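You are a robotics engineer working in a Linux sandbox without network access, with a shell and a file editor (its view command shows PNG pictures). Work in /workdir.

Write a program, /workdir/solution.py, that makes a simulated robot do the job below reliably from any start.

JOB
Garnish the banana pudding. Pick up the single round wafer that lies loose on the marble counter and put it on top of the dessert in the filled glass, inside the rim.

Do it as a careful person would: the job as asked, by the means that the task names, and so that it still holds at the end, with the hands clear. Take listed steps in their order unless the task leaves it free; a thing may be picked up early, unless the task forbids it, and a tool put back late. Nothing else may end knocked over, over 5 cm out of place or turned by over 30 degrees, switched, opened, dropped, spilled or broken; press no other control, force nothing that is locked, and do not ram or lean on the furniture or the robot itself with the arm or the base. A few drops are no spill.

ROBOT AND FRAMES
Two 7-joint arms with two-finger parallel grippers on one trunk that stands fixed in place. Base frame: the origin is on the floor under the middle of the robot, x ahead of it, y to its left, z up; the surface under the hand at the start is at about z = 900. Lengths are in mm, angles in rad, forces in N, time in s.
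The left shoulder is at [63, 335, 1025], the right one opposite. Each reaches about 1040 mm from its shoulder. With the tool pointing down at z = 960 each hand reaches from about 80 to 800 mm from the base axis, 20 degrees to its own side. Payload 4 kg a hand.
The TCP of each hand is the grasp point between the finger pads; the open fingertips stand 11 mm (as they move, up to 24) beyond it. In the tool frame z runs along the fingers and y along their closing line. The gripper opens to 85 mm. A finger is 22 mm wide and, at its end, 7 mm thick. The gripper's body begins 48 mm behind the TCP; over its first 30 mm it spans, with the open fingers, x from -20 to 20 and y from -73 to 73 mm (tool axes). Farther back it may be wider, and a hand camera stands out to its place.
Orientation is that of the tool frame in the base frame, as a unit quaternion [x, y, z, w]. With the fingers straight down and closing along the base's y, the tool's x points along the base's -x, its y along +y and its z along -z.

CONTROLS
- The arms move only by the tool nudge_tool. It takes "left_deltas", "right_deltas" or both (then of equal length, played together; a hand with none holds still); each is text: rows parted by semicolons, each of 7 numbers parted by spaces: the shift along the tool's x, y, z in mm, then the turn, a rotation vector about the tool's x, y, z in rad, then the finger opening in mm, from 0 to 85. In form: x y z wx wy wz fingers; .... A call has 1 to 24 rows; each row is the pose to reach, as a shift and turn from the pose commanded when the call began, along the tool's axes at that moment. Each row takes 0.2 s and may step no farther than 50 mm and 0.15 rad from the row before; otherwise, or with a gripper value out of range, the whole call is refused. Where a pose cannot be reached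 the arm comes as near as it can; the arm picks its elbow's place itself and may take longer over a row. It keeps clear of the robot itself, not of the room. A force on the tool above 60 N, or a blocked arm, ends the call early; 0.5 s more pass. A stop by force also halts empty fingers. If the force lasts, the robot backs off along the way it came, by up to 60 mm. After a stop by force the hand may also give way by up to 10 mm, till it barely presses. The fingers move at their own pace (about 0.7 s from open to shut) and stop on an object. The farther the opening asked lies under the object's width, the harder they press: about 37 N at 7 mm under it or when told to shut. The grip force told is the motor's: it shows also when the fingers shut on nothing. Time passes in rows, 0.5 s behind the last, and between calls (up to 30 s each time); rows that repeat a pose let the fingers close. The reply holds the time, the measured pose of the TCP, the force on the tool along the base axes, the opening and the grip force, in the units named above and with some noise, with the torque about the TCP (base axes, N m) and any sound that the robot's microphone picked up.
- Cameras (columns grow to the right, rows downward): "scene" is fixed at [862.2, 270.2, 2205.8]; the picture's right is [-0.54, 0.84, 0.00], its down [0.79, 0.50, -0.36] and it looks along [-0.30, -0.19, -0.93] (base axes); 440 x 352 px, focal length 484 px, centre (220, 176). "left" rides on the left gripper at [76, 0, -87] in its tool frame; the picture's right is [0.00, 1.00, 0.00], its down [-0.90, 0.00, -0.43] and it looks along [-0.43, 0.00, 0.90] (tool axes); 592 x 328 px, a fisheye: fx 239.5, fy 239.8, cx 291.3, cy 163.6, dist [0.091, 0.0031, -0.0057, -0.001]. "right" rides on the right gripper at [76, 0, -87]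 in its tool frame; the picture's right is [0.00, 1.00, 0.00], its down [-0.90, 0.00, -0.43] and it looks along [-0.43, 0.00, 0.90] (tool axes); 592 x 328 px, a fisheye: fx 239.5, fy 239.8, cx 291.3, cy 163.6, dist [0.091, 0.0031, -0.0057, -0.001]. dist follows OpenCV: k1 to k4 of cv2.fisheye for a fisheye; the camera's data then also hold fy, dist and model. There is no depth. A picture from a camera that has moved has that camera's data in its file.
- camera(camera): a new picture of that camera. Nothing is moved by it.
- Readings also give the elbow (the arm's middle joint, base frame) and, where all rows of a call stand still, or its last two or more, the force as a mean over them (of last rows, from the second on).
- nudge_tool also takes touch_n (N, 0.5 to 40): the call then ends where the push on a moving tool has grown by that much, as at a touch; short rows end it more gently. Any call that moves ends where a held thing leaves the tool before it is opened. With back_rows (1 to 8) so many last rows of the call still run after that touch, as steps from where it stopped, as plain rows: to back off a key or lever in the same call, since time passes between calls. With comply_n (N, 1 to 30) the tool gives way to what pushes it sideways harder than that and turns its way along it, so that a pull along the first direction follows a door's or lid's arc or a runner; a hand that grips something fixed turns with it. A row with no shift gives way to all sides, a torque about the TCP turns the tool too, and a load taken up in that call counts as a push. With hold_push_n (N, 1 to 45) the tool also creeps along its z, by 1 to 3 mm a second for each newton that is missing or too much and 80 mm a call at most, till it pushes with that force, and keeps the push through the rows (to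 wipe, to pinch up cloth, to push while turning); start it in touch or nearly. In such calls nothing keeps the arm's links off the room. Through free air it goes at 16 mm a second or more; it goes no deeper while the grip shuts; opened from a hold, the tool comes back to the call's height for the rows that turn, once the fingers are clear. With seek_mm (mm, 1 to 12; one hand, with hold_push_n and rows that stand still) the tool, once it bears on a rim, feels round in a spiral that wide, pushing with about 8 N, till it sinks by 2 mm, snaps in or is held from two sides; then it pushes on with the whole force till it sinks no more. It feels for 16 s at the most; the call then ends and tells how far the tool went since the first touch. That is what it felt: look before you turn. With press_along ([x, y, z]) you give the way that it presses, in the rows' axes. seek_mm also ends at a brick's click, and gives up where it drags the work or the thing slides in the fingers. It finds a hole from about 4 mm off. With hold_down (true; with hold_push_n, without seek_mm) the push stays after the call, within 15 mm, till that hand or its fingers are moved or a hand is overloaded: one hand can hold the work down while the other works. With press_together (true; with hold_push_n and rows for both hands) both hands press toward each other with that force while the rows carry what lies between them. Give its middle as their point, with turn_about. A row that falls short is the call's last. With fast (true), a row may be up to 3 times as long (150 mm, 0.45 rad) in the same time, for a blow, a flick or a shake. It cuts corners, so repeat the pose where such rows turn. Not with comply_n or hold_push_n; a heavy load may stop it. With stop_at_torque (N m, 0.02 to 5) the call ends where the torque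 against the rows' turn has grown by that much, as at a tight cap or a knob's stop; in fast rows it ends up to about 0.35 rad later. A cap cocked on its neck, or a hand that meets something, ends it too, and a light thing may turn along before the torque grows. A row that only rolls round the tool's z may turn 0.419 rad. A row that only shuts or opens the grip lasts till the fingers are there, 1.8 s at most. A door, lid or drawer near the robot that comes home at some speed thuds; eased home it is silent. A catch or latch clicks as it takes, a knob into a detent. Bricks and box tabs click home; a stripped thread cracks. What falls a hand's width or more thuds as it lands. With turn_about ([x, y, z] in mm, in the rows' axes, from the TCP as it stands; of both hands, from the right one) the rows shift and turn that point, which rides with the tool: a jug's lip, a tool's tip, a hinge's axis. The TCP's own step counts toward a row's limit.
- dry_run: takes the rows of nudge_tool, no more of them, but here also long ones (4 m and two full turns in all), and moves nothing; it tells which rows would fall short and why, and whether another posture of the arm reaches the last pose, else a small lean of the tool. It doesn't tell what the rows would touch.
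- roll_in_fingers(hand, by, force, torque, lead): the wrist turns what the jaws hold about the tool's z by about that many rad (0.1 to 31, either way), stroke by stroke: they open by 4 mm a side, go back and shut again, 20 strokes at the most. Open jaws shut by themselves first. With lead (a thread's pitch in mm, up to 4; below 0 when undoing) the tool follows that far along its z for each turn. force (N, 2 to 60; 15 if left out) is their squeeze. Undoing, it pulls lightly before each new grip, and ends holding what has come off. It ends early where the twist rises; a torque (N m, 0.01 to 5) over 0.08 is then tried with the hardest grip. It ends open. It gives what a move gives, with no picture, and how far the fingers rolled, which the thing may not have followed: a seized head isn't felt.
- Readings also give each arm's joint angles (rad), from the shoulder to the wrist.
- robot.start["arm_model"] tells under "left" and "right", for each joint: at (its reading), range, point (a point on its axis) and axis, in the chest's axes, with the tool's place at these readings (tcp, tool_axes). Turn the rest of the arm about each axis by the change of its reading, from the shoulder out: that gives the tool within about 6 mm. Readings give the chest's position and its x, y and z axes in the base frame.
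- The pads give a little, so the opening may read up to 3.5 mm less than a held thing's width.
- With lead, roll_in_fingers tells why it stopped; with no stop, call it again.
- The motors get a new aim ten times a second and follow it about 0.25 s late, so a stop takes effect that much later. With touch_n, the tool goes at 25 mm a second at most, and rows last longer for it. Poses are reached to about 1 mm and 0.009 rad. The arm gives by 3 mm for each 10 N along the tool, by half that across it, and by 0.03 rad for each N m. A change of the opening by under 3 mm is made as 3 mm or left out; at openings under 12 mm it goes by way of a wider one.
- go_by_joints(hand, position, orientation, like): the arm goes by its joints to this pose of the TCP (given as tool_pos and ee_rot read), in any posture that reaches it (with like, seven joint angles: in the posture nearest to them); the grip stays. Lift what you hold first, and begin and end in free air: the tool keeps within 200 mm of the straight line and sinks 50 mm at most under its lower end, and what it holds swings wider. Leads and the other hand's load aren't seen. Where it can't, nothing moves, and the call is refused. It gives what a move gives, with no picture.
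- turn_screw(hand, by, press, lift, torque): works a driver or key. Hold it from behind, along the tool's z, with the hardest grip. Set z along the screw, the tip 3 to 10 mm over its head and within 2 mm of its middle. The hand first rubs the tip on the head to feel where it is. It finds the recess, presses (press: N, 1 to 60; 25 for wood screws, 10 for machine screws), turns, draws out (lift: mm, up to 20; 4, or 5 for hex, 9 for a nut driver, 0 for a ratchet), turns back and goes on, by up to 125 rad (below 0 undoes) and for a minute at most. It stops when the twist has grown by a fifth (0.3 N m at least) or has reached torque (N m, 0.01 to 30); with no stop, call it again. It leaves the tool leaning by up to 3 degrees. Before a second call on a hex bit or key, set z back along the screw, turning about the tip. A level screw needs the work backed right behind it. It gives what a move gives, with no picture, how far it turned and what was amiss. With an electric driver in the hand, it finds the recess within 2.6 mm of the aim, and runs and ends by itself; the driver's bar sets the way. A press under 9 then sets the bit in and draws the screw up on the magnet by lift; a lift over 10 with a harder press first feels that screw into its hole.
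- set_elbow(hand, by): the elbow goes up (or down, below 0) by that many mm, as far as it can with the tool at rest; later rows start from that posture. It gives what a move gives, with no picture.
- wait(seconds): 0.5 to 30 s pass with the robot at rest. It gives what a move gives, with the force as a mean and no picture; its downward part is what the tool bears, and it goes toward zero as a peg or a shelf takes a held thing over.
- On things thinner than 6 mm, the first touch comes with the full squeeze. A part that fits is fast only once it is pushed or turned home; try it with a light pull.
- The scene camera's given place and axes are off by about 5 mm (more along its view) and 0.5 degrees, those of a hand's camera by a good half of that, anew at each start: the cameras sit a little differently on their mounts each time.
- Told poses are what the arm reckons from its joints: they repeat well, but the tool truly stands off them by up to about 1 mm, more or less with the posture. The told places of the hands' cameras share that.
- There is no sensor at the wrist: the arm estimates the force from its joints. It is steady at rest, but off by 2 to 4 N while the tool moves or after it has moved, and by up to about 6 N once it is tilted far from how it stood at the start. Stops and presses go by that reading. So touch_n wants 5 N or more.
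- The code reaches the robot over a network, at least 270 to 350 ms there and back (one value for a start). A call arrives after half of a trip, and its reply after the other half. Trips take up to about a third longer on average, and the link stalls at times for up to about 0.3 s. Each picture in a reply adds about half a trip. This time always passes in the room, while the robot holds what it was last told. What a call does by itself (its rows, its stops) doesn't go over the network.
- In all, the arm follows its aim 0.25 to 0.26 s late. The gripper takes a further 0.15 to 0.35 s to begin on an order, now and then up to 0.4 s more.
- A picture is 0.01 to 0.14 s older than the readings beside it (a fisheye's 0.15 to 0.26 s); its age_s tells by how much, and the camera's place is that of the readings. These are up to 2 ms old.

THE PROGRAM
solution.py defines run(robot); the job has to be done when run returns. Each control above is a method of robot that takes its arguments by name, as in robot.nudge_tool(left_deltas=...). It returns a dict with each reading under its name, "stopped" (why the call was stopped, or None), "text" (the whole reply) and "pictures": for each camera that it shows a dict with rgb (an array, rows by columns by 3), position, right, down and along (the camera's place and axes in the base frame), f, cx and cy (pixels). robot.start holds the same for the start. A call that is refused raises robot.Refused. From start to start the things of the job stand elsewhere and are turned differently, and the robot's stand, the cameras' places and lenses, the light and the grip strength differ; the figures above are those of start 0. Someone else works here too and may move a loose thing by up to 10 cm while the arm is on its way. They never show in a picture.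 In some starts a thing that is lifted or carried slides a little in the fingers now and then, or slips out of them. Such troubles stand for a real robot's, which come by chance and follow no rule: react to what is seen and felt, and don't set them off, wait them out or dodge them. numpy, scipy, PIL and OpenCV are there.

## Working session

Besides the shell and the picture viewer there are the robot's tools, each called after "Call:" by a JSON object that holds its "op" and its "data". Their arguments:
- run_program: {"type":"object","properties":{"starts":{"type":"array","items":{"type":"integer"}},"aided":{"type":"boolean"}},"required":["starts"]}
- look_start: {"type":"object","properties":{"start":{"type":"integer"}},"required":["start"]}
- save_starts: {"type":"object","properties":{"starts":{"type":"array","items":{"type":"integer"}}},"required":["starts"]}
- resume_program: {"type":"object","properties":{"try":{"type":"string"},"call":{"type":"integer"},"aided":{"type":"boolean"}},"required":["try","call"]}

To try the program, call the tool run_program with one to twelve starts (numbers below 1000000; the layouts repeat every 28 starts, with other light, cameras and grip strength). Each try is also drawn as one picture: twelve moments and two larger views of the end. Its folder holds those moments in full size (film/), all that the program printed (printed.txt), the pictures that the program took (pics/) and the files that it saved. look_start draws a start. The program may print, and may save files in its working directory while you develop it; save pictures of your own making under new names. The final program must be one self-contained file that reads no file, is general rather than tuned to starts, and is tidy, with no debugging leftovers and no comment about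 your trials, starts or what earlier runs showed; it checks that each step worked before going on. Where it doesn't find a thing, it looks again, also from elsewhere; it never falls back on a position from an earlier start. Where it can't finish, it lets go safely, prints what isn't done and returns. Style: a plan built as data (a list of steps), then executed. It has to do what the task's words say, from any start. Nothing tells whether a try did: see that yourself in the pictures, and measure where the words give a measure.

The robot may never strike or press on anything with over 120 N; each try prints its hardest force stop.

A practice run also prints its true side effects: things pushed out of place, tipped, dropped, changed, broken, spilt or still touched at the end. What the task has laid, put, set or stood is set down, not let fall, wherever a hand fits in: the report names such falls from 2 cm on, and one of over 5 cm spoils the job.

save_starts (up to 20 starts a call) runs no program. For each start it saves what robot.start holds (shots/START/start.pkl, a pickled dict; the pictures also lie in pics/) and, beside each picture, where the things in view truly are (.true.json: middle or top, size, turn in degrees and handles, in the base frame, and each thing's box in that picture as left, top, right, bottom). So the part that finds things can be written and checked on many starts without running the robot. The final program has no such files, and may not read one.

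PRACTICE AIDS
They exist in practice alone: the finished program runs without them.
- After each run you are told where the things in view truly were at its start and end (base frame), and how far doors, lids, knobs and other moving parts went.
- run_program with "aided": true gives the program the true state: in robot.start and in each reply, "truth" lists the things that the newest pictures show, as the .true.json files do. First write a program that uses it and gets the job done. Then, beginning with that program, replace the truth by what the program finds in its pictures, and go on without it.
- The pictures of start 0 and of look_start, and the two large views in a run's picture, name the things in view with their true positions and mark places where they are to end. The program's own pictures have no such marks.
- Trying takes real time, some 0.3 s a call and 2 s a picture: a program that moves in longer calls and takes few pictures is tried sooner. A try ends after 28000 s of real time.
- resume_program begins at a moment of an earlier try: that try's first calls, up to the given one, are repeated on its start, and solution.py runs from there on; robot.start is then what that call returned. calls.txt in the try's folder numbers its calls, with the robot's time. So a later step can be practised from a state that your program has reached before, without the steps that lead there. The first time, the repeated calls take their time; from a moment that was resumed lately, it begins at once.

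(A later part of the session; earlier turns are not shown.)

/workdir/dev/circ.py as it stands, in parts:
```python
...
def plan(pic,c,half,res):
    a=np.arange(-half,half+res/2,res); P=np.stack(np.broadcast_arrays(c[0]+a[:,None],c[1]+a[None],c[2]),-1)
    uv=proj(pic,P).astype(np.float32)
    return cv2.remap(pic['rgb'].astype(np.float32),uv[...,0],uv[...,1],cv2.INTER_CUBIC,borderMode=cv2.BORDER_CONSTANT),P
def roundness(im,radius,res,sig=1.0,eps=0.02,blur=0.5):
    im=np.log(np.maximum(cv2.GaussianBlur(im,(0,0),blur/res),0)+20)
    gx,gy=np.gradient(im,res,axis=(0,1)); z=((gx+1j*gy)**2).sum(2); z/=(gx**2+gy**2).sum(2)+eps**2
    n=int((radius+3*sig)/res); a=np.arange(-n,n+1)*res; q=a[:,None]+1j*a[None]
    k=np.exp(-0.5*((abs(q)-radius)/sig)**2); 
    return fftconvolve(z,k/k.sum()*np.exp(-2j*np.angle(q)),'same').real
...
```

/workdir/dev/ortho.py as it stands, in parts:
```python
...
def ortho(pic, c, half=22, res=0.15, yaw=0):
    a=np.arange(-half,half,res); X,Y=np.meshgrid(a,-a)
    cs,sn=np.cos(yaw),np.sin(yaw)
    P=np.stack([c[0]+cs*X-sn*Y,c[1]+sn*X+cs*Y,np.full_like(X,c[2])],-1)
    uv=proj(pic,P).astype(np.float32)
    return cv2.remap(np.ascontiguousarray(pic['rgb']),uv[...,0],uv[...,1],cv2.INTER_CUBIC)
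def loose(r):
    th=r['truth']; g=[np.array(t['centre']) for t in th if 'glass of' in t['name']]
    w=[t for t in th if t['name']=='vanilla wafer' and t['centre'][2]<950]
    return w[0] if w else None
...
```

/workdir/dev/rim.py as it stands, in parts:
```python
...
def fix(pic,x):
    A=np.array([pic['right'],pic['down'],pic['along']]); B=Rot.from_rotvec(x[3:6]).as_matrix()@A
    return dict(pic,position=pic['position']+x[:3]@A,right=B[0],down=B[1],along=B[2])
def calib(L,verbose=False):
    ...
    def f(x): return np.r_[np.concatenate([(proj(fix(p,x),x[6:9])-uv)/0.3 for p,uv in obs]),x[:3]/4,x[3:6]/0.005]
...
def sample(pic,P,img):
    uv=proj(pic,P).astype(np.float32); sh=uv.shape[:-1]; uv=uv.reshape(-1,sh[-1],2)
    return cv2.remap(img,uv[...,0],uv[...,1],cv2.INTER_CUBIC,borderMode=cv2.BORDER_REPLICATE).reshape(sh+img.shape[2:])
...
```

```bash
cd /workdir; cat > dev/yaw.py <<'EOF'
import sys, pickle, numpy as np, cv2
sys.path.insert(0,'/workdir/dev')
from kin import *
from rim import fix, calib, sample
from ortho import loose, ortho
from circ import plan, roundness
from scipy.ndimage import gaussian_filter1d
ang=np.linspace(0,2*np.pi,120,endpoint=False); rad=np.arange(10,18.5,0.1)
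H=np.stack([np.ones_like(ang)]+[f(n*ang) for n in range(1,5) for f in (np.cos,np.sin)],1)
def outline(pic,c):
    rgb=pic['rgb'].astype(np.float32); c=np.array(c,float)
    for it in range(3):
        P=c+np.stack([np.outer(np.cos(ang),rad),np.outer(np.sin(ang),rad),np.zeros((len(ang),len(rad)))],-1)
        s=sample(pic,P,rgb)
        step=s[:,-25:].mean((0,1))-s[:,:25].mean((0,1))
        v=s@(step/np.linalg.norm(step))
        g=gaussian_filter1d(gaussian_filter1d(v,4,axis=1,order=1,mode='nearest'),1,axis=0,mode='wrap')
        r=rad[g.argmax(1)]
        co=least_squares(lambda co:H@co-r,np.r_[14,np.zeros(8)],loss='cauchy',f_scale=0.25).x
        c[:2]+=co[1:3]
    return c,r,co
if __name__=='__main__':
    ims=[]
    for run in sys.argv[1:]:
        L=pickle.load(open('runs/%s/log.pkl'%run,'rb')); x=calib(L)
        for tag,cam,r,last in L:
            if tag in('B','C'):
                t=loose(r); pic=fix(r['pictures'][cam],x)
                c=np.array(t['centre'],float); c[2]+=-2 if t['tilt']<90 else 2.5
                im,P=plan(pic,c,60,0.5); S=roundness(im,14,0.5,0.7); i=np.unravel_index(S.argmax(),S.shape); d=np.linalg.norm(P-P[i],axis=-1)
                cc,rr,co=outline(pic,P[i])
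                z=[(co[2*n-1]+1j*co[2*n])*np.exp(-1j*n*np.radians(t['yaw'])) for n in range(2,5)]
                print(run[4:],tag,t['tilt'],np.round(P[i]-c,1)[:2],'%.2f/%.2f'%(S[i],S[d>4].max()),np.round(cc-c,1)[:2],'r %.2f res %.2f'%(co[0],np.median(abs(H@co-rr))),' '.join('%.2f/%4.0f'%(abs(q),np.degrees(np.angle(q))/n) for n,q in zip(range(2,8),z)))
                if t['tilt']>5 and tag=='B': ims.append(ortho(pic,cc,yaw=np.radians(t['yaw'])))
    cv2.imwrite('v/a.png',np.hstack(ims)[...,::-1])
EOF
time python dev/yaw.py 015_start{1,6,11,23,13,16}; python - <<'EOF'
import pickle
for s in (0,3,6):
    R=pickle.load(open('/workdir/runs/014_start%d/res.pkl'%s,'rb'))
    print(s,[(int((r['yaw']-r['tool'])%180+.5),r['shut']['g'],round(r['shut']['z']-r['pre']['z'],1),r['shut']['w'],(r['shut']['stop'] or '')[20:70]) for r in R if r['press']==10 and (r['shut']['stop'] or r['shut']['g']>12)])
EOF
```

```text
start1 B 0 [-1.  0.] 0.94/0.58 [-1.   0.2] r 14.24 res 0.03 0.29/  19 0.15/ -58 0.03/ -16
start1 C 0 [-1.  0.] 0.93/0.49 [-1.   0.3] r 14.24 res 0.03 0.30/  22 0.13/ -59 0.01/  44
start6 B 0 [0.  1.5] 0.93/0.64 [-0.   1.1] r 14.42 res 0.04 0.32/  22 0.20/ -59 0.02/  19
start6 C 0 [0.  1.5] 0.94/0.59 [-0.   1.1] r 14.42 res 0.04 0.35/  19 0.13/ -58 0.01/ -32
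start11 B 0 [ 1.  -0.5] 0.94/0.65 [ 1.3 -0.6] r 14.24 res 0.04 0.25/  19 0.13/  59 0.02/ -27
start11 C 0 [ 1.5 -0.5] 0.95/0.66 [ 1.3 -0.6] r 14.18 res 0.03 0.31/  25 0.17/ -56 0.02/ -13
start11 B 180 [ 1.5 -0.5] 0.92/0.54 [ 1.7 -0.8] r 14.29 res 0.05 0.23/ -27 0.15/ -55 0.02/   1
start11 C 180 [ 1.5 -1. ] 0.94/0.47 [ 1.7 -1.1] r 14.20 res 0.04 0.29/ -25 0.14/  55 0.04/ -27
start23 B 0 [0.5 0. ] 0.92/0.49 [0.2 0.2] r 14.13 res 0.04 0.26/  19 0.17/  59 0.03/   3
start23 C 0 [0.5 0. ] 0.92/0.55 [0.3 0.2] r 14.16 res 0.04 0.28/  16 0.12/  58 0.04/ -10
start23 B 0 [1. 1.] 0.95/0.69 [0.5 1.4] r 14.15 res 0.03 0.31/  21 0.16/ -56 0.04/  37
start23 C 0 [0.  0.5] 0.92/0.41 [0.1 0.4] r 14.08 res 0.03 0.29/  19 0.11/ -59 0.01/ -25
start13 B 0 [ 0.5 -1. ] 0.93/0.62 [ 0.5 -1.1] r 14.20 res 0.03 0.30/  20 0.15/ -57 0.03/ -37
start13 C 0 [ 0.  -0.5] 0.92/0.54 [ 0.  -0.8] r 14.25 res 0.03 0.26/  14 0.10/  56 0.04/ -43
start13 B 180 [ 0.5 -1. ] 0.70/0.42 [ 0.4 -0.5] r 13.95 res 0.07 0.56/ -21 0.27/  39 0.06/  40
start13 C 180 [-0.5  0.5] 0.78/0.36 [ 0.1 -0.2] r 14.12 res 0.10 0.42/   1 0.09/ -35 0.16/ -30
start16 B 0 [0.5 0. ] 0.95/0.60 [ 0.5 -0. ] r 14.05 res 0.04 0.27/  22 0.14/ -55 0.01/ -17
start16 C 0 [0.5 0. ] 0.94/0.62 [ 0.4 -0.2] r 14.04 res 0.04 0.28/  20 0.13/ -56 0.02/ -22
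start16 B 143 [-0.5 -0.5] 0.54/0.45 [ 0.4 -3.6] r 14.21 res 0.13 0.97/  27 1.36/ -29 0.59/ -17
start16 C 143 [-0.5 -0.5] 0.45/0.36 [-0.6 -0.6] r 14.22 res 0.42 0.77/ -71 0.22/ -24 1.28/  -3
0 [(60, 1.4, np.float64(3.0), 24.9, 'ft hand): the force on the tool passed its limit a'), (70, 12.9, np.float64(1.6), 26.4, ''), (100, 1.4, np.float64(3.3), 24.9, 'ft hand): the force on the tool passed its limit a'), (110, 13.3, np.float64(1.6), 26.4, ''), (120, 13.9, np.float64(1.7), 26.4, ''), (160, 0.2, np.float64(3.8), 25.5, 'ft hand): the held thing left the tool; the comman')]
3 [(10, 3.7, np.float64(3.9), 22.9, 'ght hand): the force on the tool passed its limit '), (50, 12.5, np.float64(0.5), 28.1, ''), (90, 12.3, np.float64(0.4), 28.1, ''), (110, 0.2, np.float64(3.0), 24.8, 'ght hand): the held thing left the tool; the comma')]
6 [(20, 0.4, np.float64(3.4), 22.5, 'ft hand): the held thing left the tool; the comman')]
real	0m1.377s
user	0m1.463s
sys	0m0.068s
```

```bash
cd /workdir; cat > dev/scene.py <<'EOF'
import sys, pickle, json, glob, numpy as np, cv2
sys.path.insert(0,'/workdir/dev')
from kin import *
from circ import plan, roundness
def load(s):
    st=pickle.load(open('shots/%d/start.pkl'%s,'rb')); t=json.load(open(glob.glob('shots/%d/pics/*scene*.true.json'%s)[0]))
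    t=t if isinstance(t,list) else t.get('things',t)
    g=[x for x in t if 'glass of' in x['name']][0]; w=[x for x in t if x['name']=='vanilla wafer' and x['centre'][2]<915][0]
    return st['pictures']['scene'],np.array(g['centre']),np.array(w['centre'])
if __name__=='__main__':
    ims=[]
    for s in range(40):
        pic,g,w=load(s); im,P=plan(pic,[g[0],g[1],1005],90,1); ims.append(np.clip(im[::-1,::-1],0,255).astype(np.uint8))
    cv2.imwrite('v/a.png',np.vstack([np.hstack(ims[i:i+8]) for i in range(0,40,8)])[...,::-1])
EOF
python dev/scene.py
```

```text
(no output)
```

View /workdir/v/a.png

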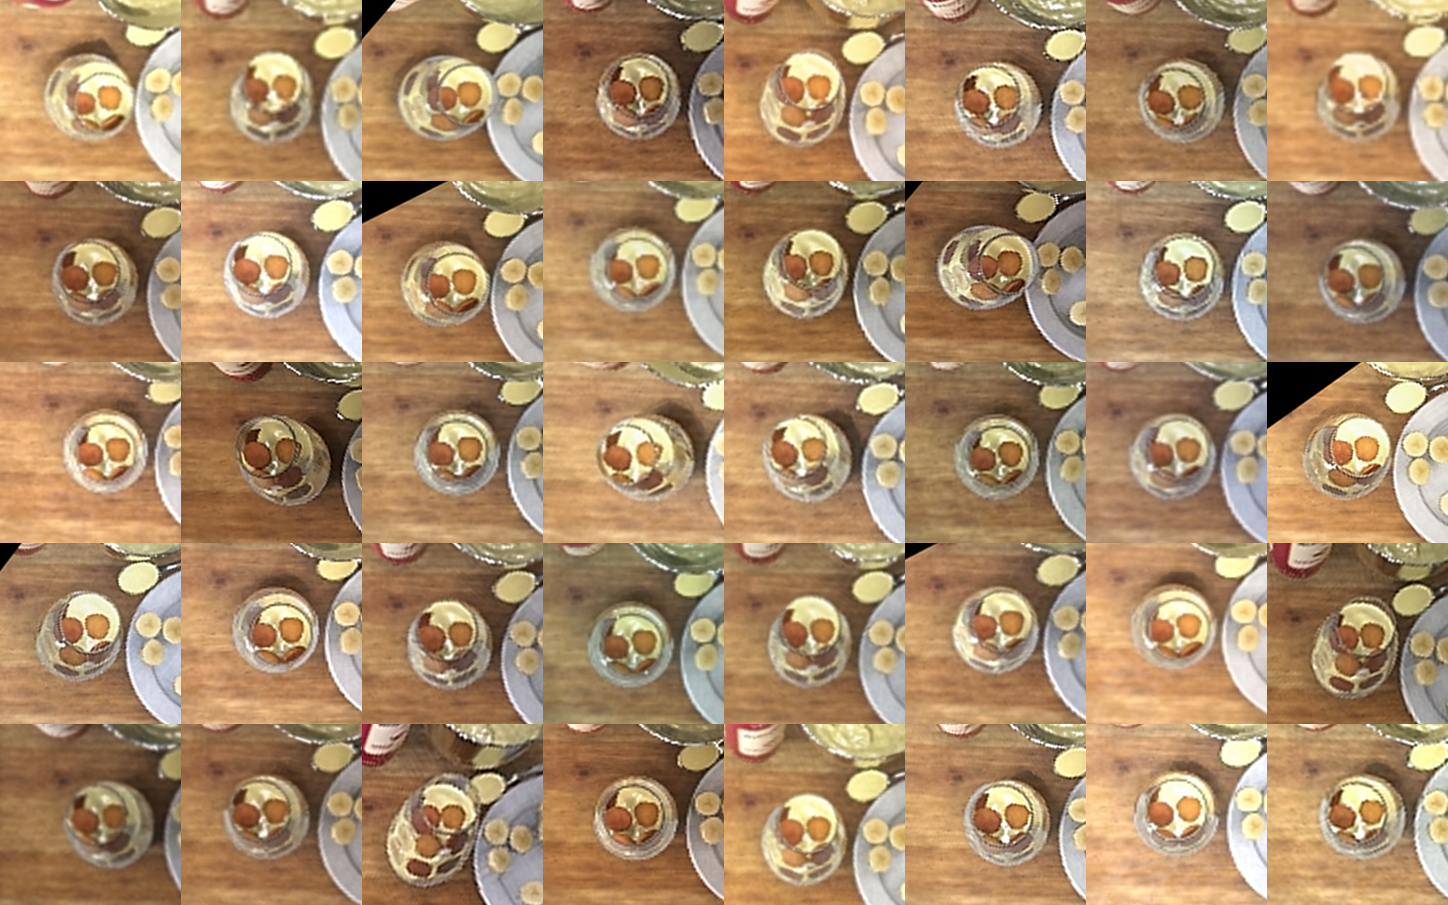

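```bash
cd /workdir; cat > dev/scene2.py <<'EOF'
import sys, numpy as np, cv2
sys.path.insert(0,'/workdir/dev')
from scene import *
def orange(im):
    l=np.log(np.maximum(im,0)+15); return np.minimum(l[...,0]-l[...,1],l[...,1]-l[...,2])
def ring(a,b,res):
    n=int(b/res); x=np.arange(-n,n+1)*res; r=np.hypot(x[:,None],x); return ((r>=a)&(r<=b)).astype(np.float32)
def mean(u,a,b,res): k=ring(a,b,res); return cv2.filter2D(u,-1,k/k.sum())
for s in range(40):
    pic,g,w=load(s)
    im,P=plan(pic,[700,0,1005],450,2); u=orange(im)
    pale=mean(u,30,42,2); S=np.minimum(mean(u,0,24,2),mean(u,54,64,2))-pale
    S[im.sum(2)==0]=0
    d=np.linalg.norm((P-g)[...,:2],axis=-1); i=np.unravel_index(np.where(d<40,S,-9).argmax(),S.shape); j=np.unravel_index(np.where(d>40,S,-9).argmax(),S.shape)
    o='%2d glass %s %.2f / %.2f %s'%(s,(P[i]-g)[:2],S[i],S[j],(P[j]-g)[:2])
    im,P=plan(pic,[600,0,904],450,2); u=orange(im)
    S=mean(u,0,9,2)-cv2.dilate(cv2.GaussianBlur(u,(0,0),1.5),ring(22,30,2).astype(np.uint8))
    d=np.linalg.norm((P-w)[...,:2],axis=-1); i=np.unravel_index(np.where(d<30,S,-9).argmax(),S.shape); j=np.unravel_index(np.where(d>30,S,-9).argmax(),S.shape)
    print(o,'   wafer %s %.2f / %.2f %s'%((P[i]-w)[:2],S[i],S[j],(P[j]-g)[:2]))
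EOF
python dev/scene2.py
```

```text
 0 glass [-13.  -5.] 0.12 / 0.06 [  49. -317.]    wafer [ -8. -11.] 0.34 / 0.12 [-23. -15.]
 1 glass [-7.  1.] 0.15 / 0.10 [153.  35.]    wafer [2. 0.] 0.35 / 0.08 [23. 13.]
 2 glass [-11.   1.] 0.13 / 0.10 [  45. -301.]    wafer [-7. -4.] 0.34 / 0.06 [ -3. -29.]
 3 glass [-7. -3.] 0.14 / 0.09 [ -67. -151.]    wafer [ 0. -5.] 0.40 / 0.06 [-45. 523.]
 4 glass [-9. 11.] 0.15 / 0.17 [  45. -295.]    wafer [0. 9.] 0.33 / 0.08 [ 127. -373.]
 5 glass [-13.   5.] 0.14 / 0.07 [149.  47.]    wafer [-10.   1.] 0.38 / 0.08 [-55. 527.]
 6 glass [-13.   1.] 0.13 / 0.08 [131.  35.]    wafer [-7. -6.] 0.34 / 0.12 [-9. 31.]
 7 glass [-7.  1.] 0.13 / 0.09 [155.  35.]    wafer [2. 1.] 0.32 / 0.11 [21. 25.]
 8 glass [-11.   1.] 0.13 / 0.07 [ -71. -153.]    wafer [-4.  0.] 0.37 / 0.06 [-47. 525.]
 9 glass [-3.  9.] 0.14 / 0.08 [165.  51.]    wafer [0. 6.] 0.36 / 0.09 [ 97. -91.]
10 glass [-15.   5.] 0.14 / 0.13 [  33. -295.]    wafer [-16.   6.] 0.34 / 0.07 [-19.  -3.]
11 glass [-1.  1.] 0.15 / 0.07 [  57. -313.]    wafer [ 5. -3.] 0.29 / 0.11 [-1.  9.]
12 glass [-3.  9.] 0.18 / 0.11 [  57. -297.]    wafer [6. 4.] 0.36 / 0.10 [ 117. -371.]
13 glass [3. 3.] 0.15 / 0.18 [  53. -297.]    wafer [10. -3.] 0.41 / 0.02 [-401.  403.]
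14 glass [-7. -3.] 0.13 / 0.08 [  47. -303.]    wafer [ -1. -10.] 0.35 / 0.08 [5. 7.]
15 glass [-11.   1.] 0.12 / 0.08 [ -67. -153.]    wafer [-7.  0.] 0.36 / 0.06 [-7. 35.]
16 glass [ -1. -15.] 0.14 / 0.07 [  -1. -103.]    wafer [  8. -16.] 0.34 / 0.08 [  87. -373.]
17 glass [-5. -1.] 0.12 / 0.08 [159.  51.]    wafer [ 1. -7.] 0.37 / 0.05 [123.  33.]
18 glass [-1. -3.] 0.16 / 0.07 [ 121. -291.]    wafer [ 1. -6.] 0.34 / 0.07 [-1. 19.]
19 glass [-9. -1.] 0.10 / 0.07 [109.  95.]    wafer [-4. -2.] 0.34 / 0.13 [-1. 51.]
20 glass [-5. 15.] 0.13 / 0.07 [ -9. -85.]    wafer [ 5. 16.] 0.33 / 0.10 [15. 53.]
21 glass [-7. -1.] 0.14 / 0.08 [ 115. -287.]    wafer [-1. -6.] 0.34 / 0.08 [-11.   9.]
22 glass [-7.  3.] 0.13 / 0.09 [ -63. -141.]    wafer [-1. -2.] 0.39 / 0.06 [ 169. -399.]
23 glass [-5.  9.] 0.14 / 0.05 [ -13. -219.]    wafer [1. 6.] 0.37 / 0.12 [11. -3.]
24 glass [-5.  9.] 0.12 / 0.08 [  57. -299.]    wafer [4. 3.] 0.30 / 0.06 [25.  5.]
25 glass [-1. -5.] 0.14 / 0.08 [ -51. -153.]    wafer [  2. -11.] 0.36 / 0.06 [-45. 521.]
26 glass [-11.   7.] 0.15 / 0.10 [155.  43.]    wafer [-7.  2.] 0.39 / 0.10 [207.  39.]
27 glass [-13.   3.] 0.14 / 0.06 [  35. -289.]    wafer [-11.   3.] 0.34 / 0.13 [-15.  23.]
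28 glass [-9.  7.] 0.14 / 0.10 [151.  37.]    wafer [0. 3.] 0.35 / 0.08 [25. 21.]
29 glass [1. 1.] 0.16 / 0.11 [  55. -301.]    wafer [8. 0.] 0.36 / 0.05 [21.  5.]
30 glass [3. 3.] 0.13 / 0.05 [   1. -229.]    wafer [ 7. -2.] 0.34 / 0.14 [109. 473.]
31 glass [-15.   1.] 0.11 / 0.18 [  43. -301.]    wafer [-2. -3.] 0.36 / 0.05 [-631.  229.]
32 glass [ -9. -11.] 0.14 / 0.07 [ -71. -173.]    wafer [ -2. -15.] 0.33 / 0.05 [ 7. 29.]
33 glass [-3.  9.] 0.13 / 0.08 [141.  43.]    wafer [4. 9.] 0.36 / 0.06 [ 9. 43.]
34 glass [-15.  15.] 0.09 / 0.19 [  41. -281.]    wafer [-1. 10.] 0.40 / 0.06 [121. -35.]
35 glass [-5.  1.] 0.17 / 0.08 [ -59. -151.]    wafer [ 0. -7.] 0.37 / 0.04 [-1. 27.]
36 glass [-25.  11.] 0.17 / 0.08 [131.  37.]    wafer [-16.   8.] 0.33 / 0.10 [ 7. 21.]
37 glass [-7. -5.] 0.15 / 0.06 [ -69. -161.]    wafer [ 0. -6.] 0.36 / 0.06 [ 7. 21.]
38 glass [-1.  3.] 0.13 / 0.07 [   1. -343.]    wafer [ 2. -4.] 0.34 / 0.10 [ 5. 23.]
39 glass [-3.  1.] 0.13 / 0.07 [135.  33.]    wafer [ 1. -3.] 0.30 / 0.10 [ 5. 31.]
```

```bash
cd /workdir; cat > dev/scene3.py <<'EOF'
import sys, numpy as np, cv2
sys.path.insert(0,'/workdir/dev')
from scene import *
def orange(im):
    l=np.log(np.maximum(im,0)+15); return np.minimum(l[...,0]-l[...,1],l[...,1]-l[...,2])
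def ring(a,b,res):
    n=int(b/res); x=np.arange(-n,n+1)*res; r=np.hypot(x[:,None],x); return ((r>=a)&(r<=b)).astype(np.float32)
def mean(u,a,b,res): k=ring(a,b,res); return cv2.filter2D(u,-1,k/k.sum())
R={}
for s in range(40):
    pic,g,w=load(s)
    im,P=plan(pic,[700,0,1005],450,2); u=orange(im)
    pale=mean(u,30,42,2); S0=np.minimum(mean(u,0,24,2),mean(u,54,64,2))-pale
    ro=roundness(im,40,2,6,0.02,1.5)
    ro=cv2.dilate(ro,ring(0,8,2).astype(np.uint8))
    top=cv2.morphologyEx(u,cv2.MORPH_TOPHAT,ring(0,20,2).astype(np.uint8))
    V={'S0':S0,'ro':ro,'prod':S0*np.maximum(ro,0),'top':mean(top,0,28,2),'top*ro':mean(top,0,28,2)*ro,'disc':(mean(u,0,24,2)-pale)*np.maximum(ro,0),'all':S0*np.maximum(ro,0)*mean(top,0,28,2)}
    d=np.linalg.norm((P-g)[...,:2],axis=-1)
    for k,S in V.items():
        i=np.unravel_index(np.where(d<40,S,-9).argmax(),S.shape); j=np.unravel_index(np.where(d>40,S,-9).argmax(),S.shape)
        R.setdefault(k,[]).append((S[i]/S[j],d[i],S[i]))
for k,v in R.items(): v=np.array(v); print(k,np.round(np.sort(v[:,0])[:6],2),v[:,1].max().round(),v[:,2].min().round(3))
EOF
python dev/scene3.py
```

```text
S0 [0.46 0.62 0.85 0.88 1.08 1.33] 27.0 0.086
ro [0.91 1.09 1.11 1.11 1.14 1.17] 35.0 0.366
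prod [0.44 0.75 0.95 1.22 1.62 2.28] 27.0 0.031
top [0.86 0.95 0.97 1.   1.04 1.08] 26.0 0.161
top*ro [1.3  1.34 1.4  1.4  1.44 1.45] 26.0 0.074
disc [0.58 0.68 0.75 0.8  1.2  1.43] 27.0 0.04
all [1.08 1.15 2.12 2.37 2.88 3.17] 27.0 0.007
```

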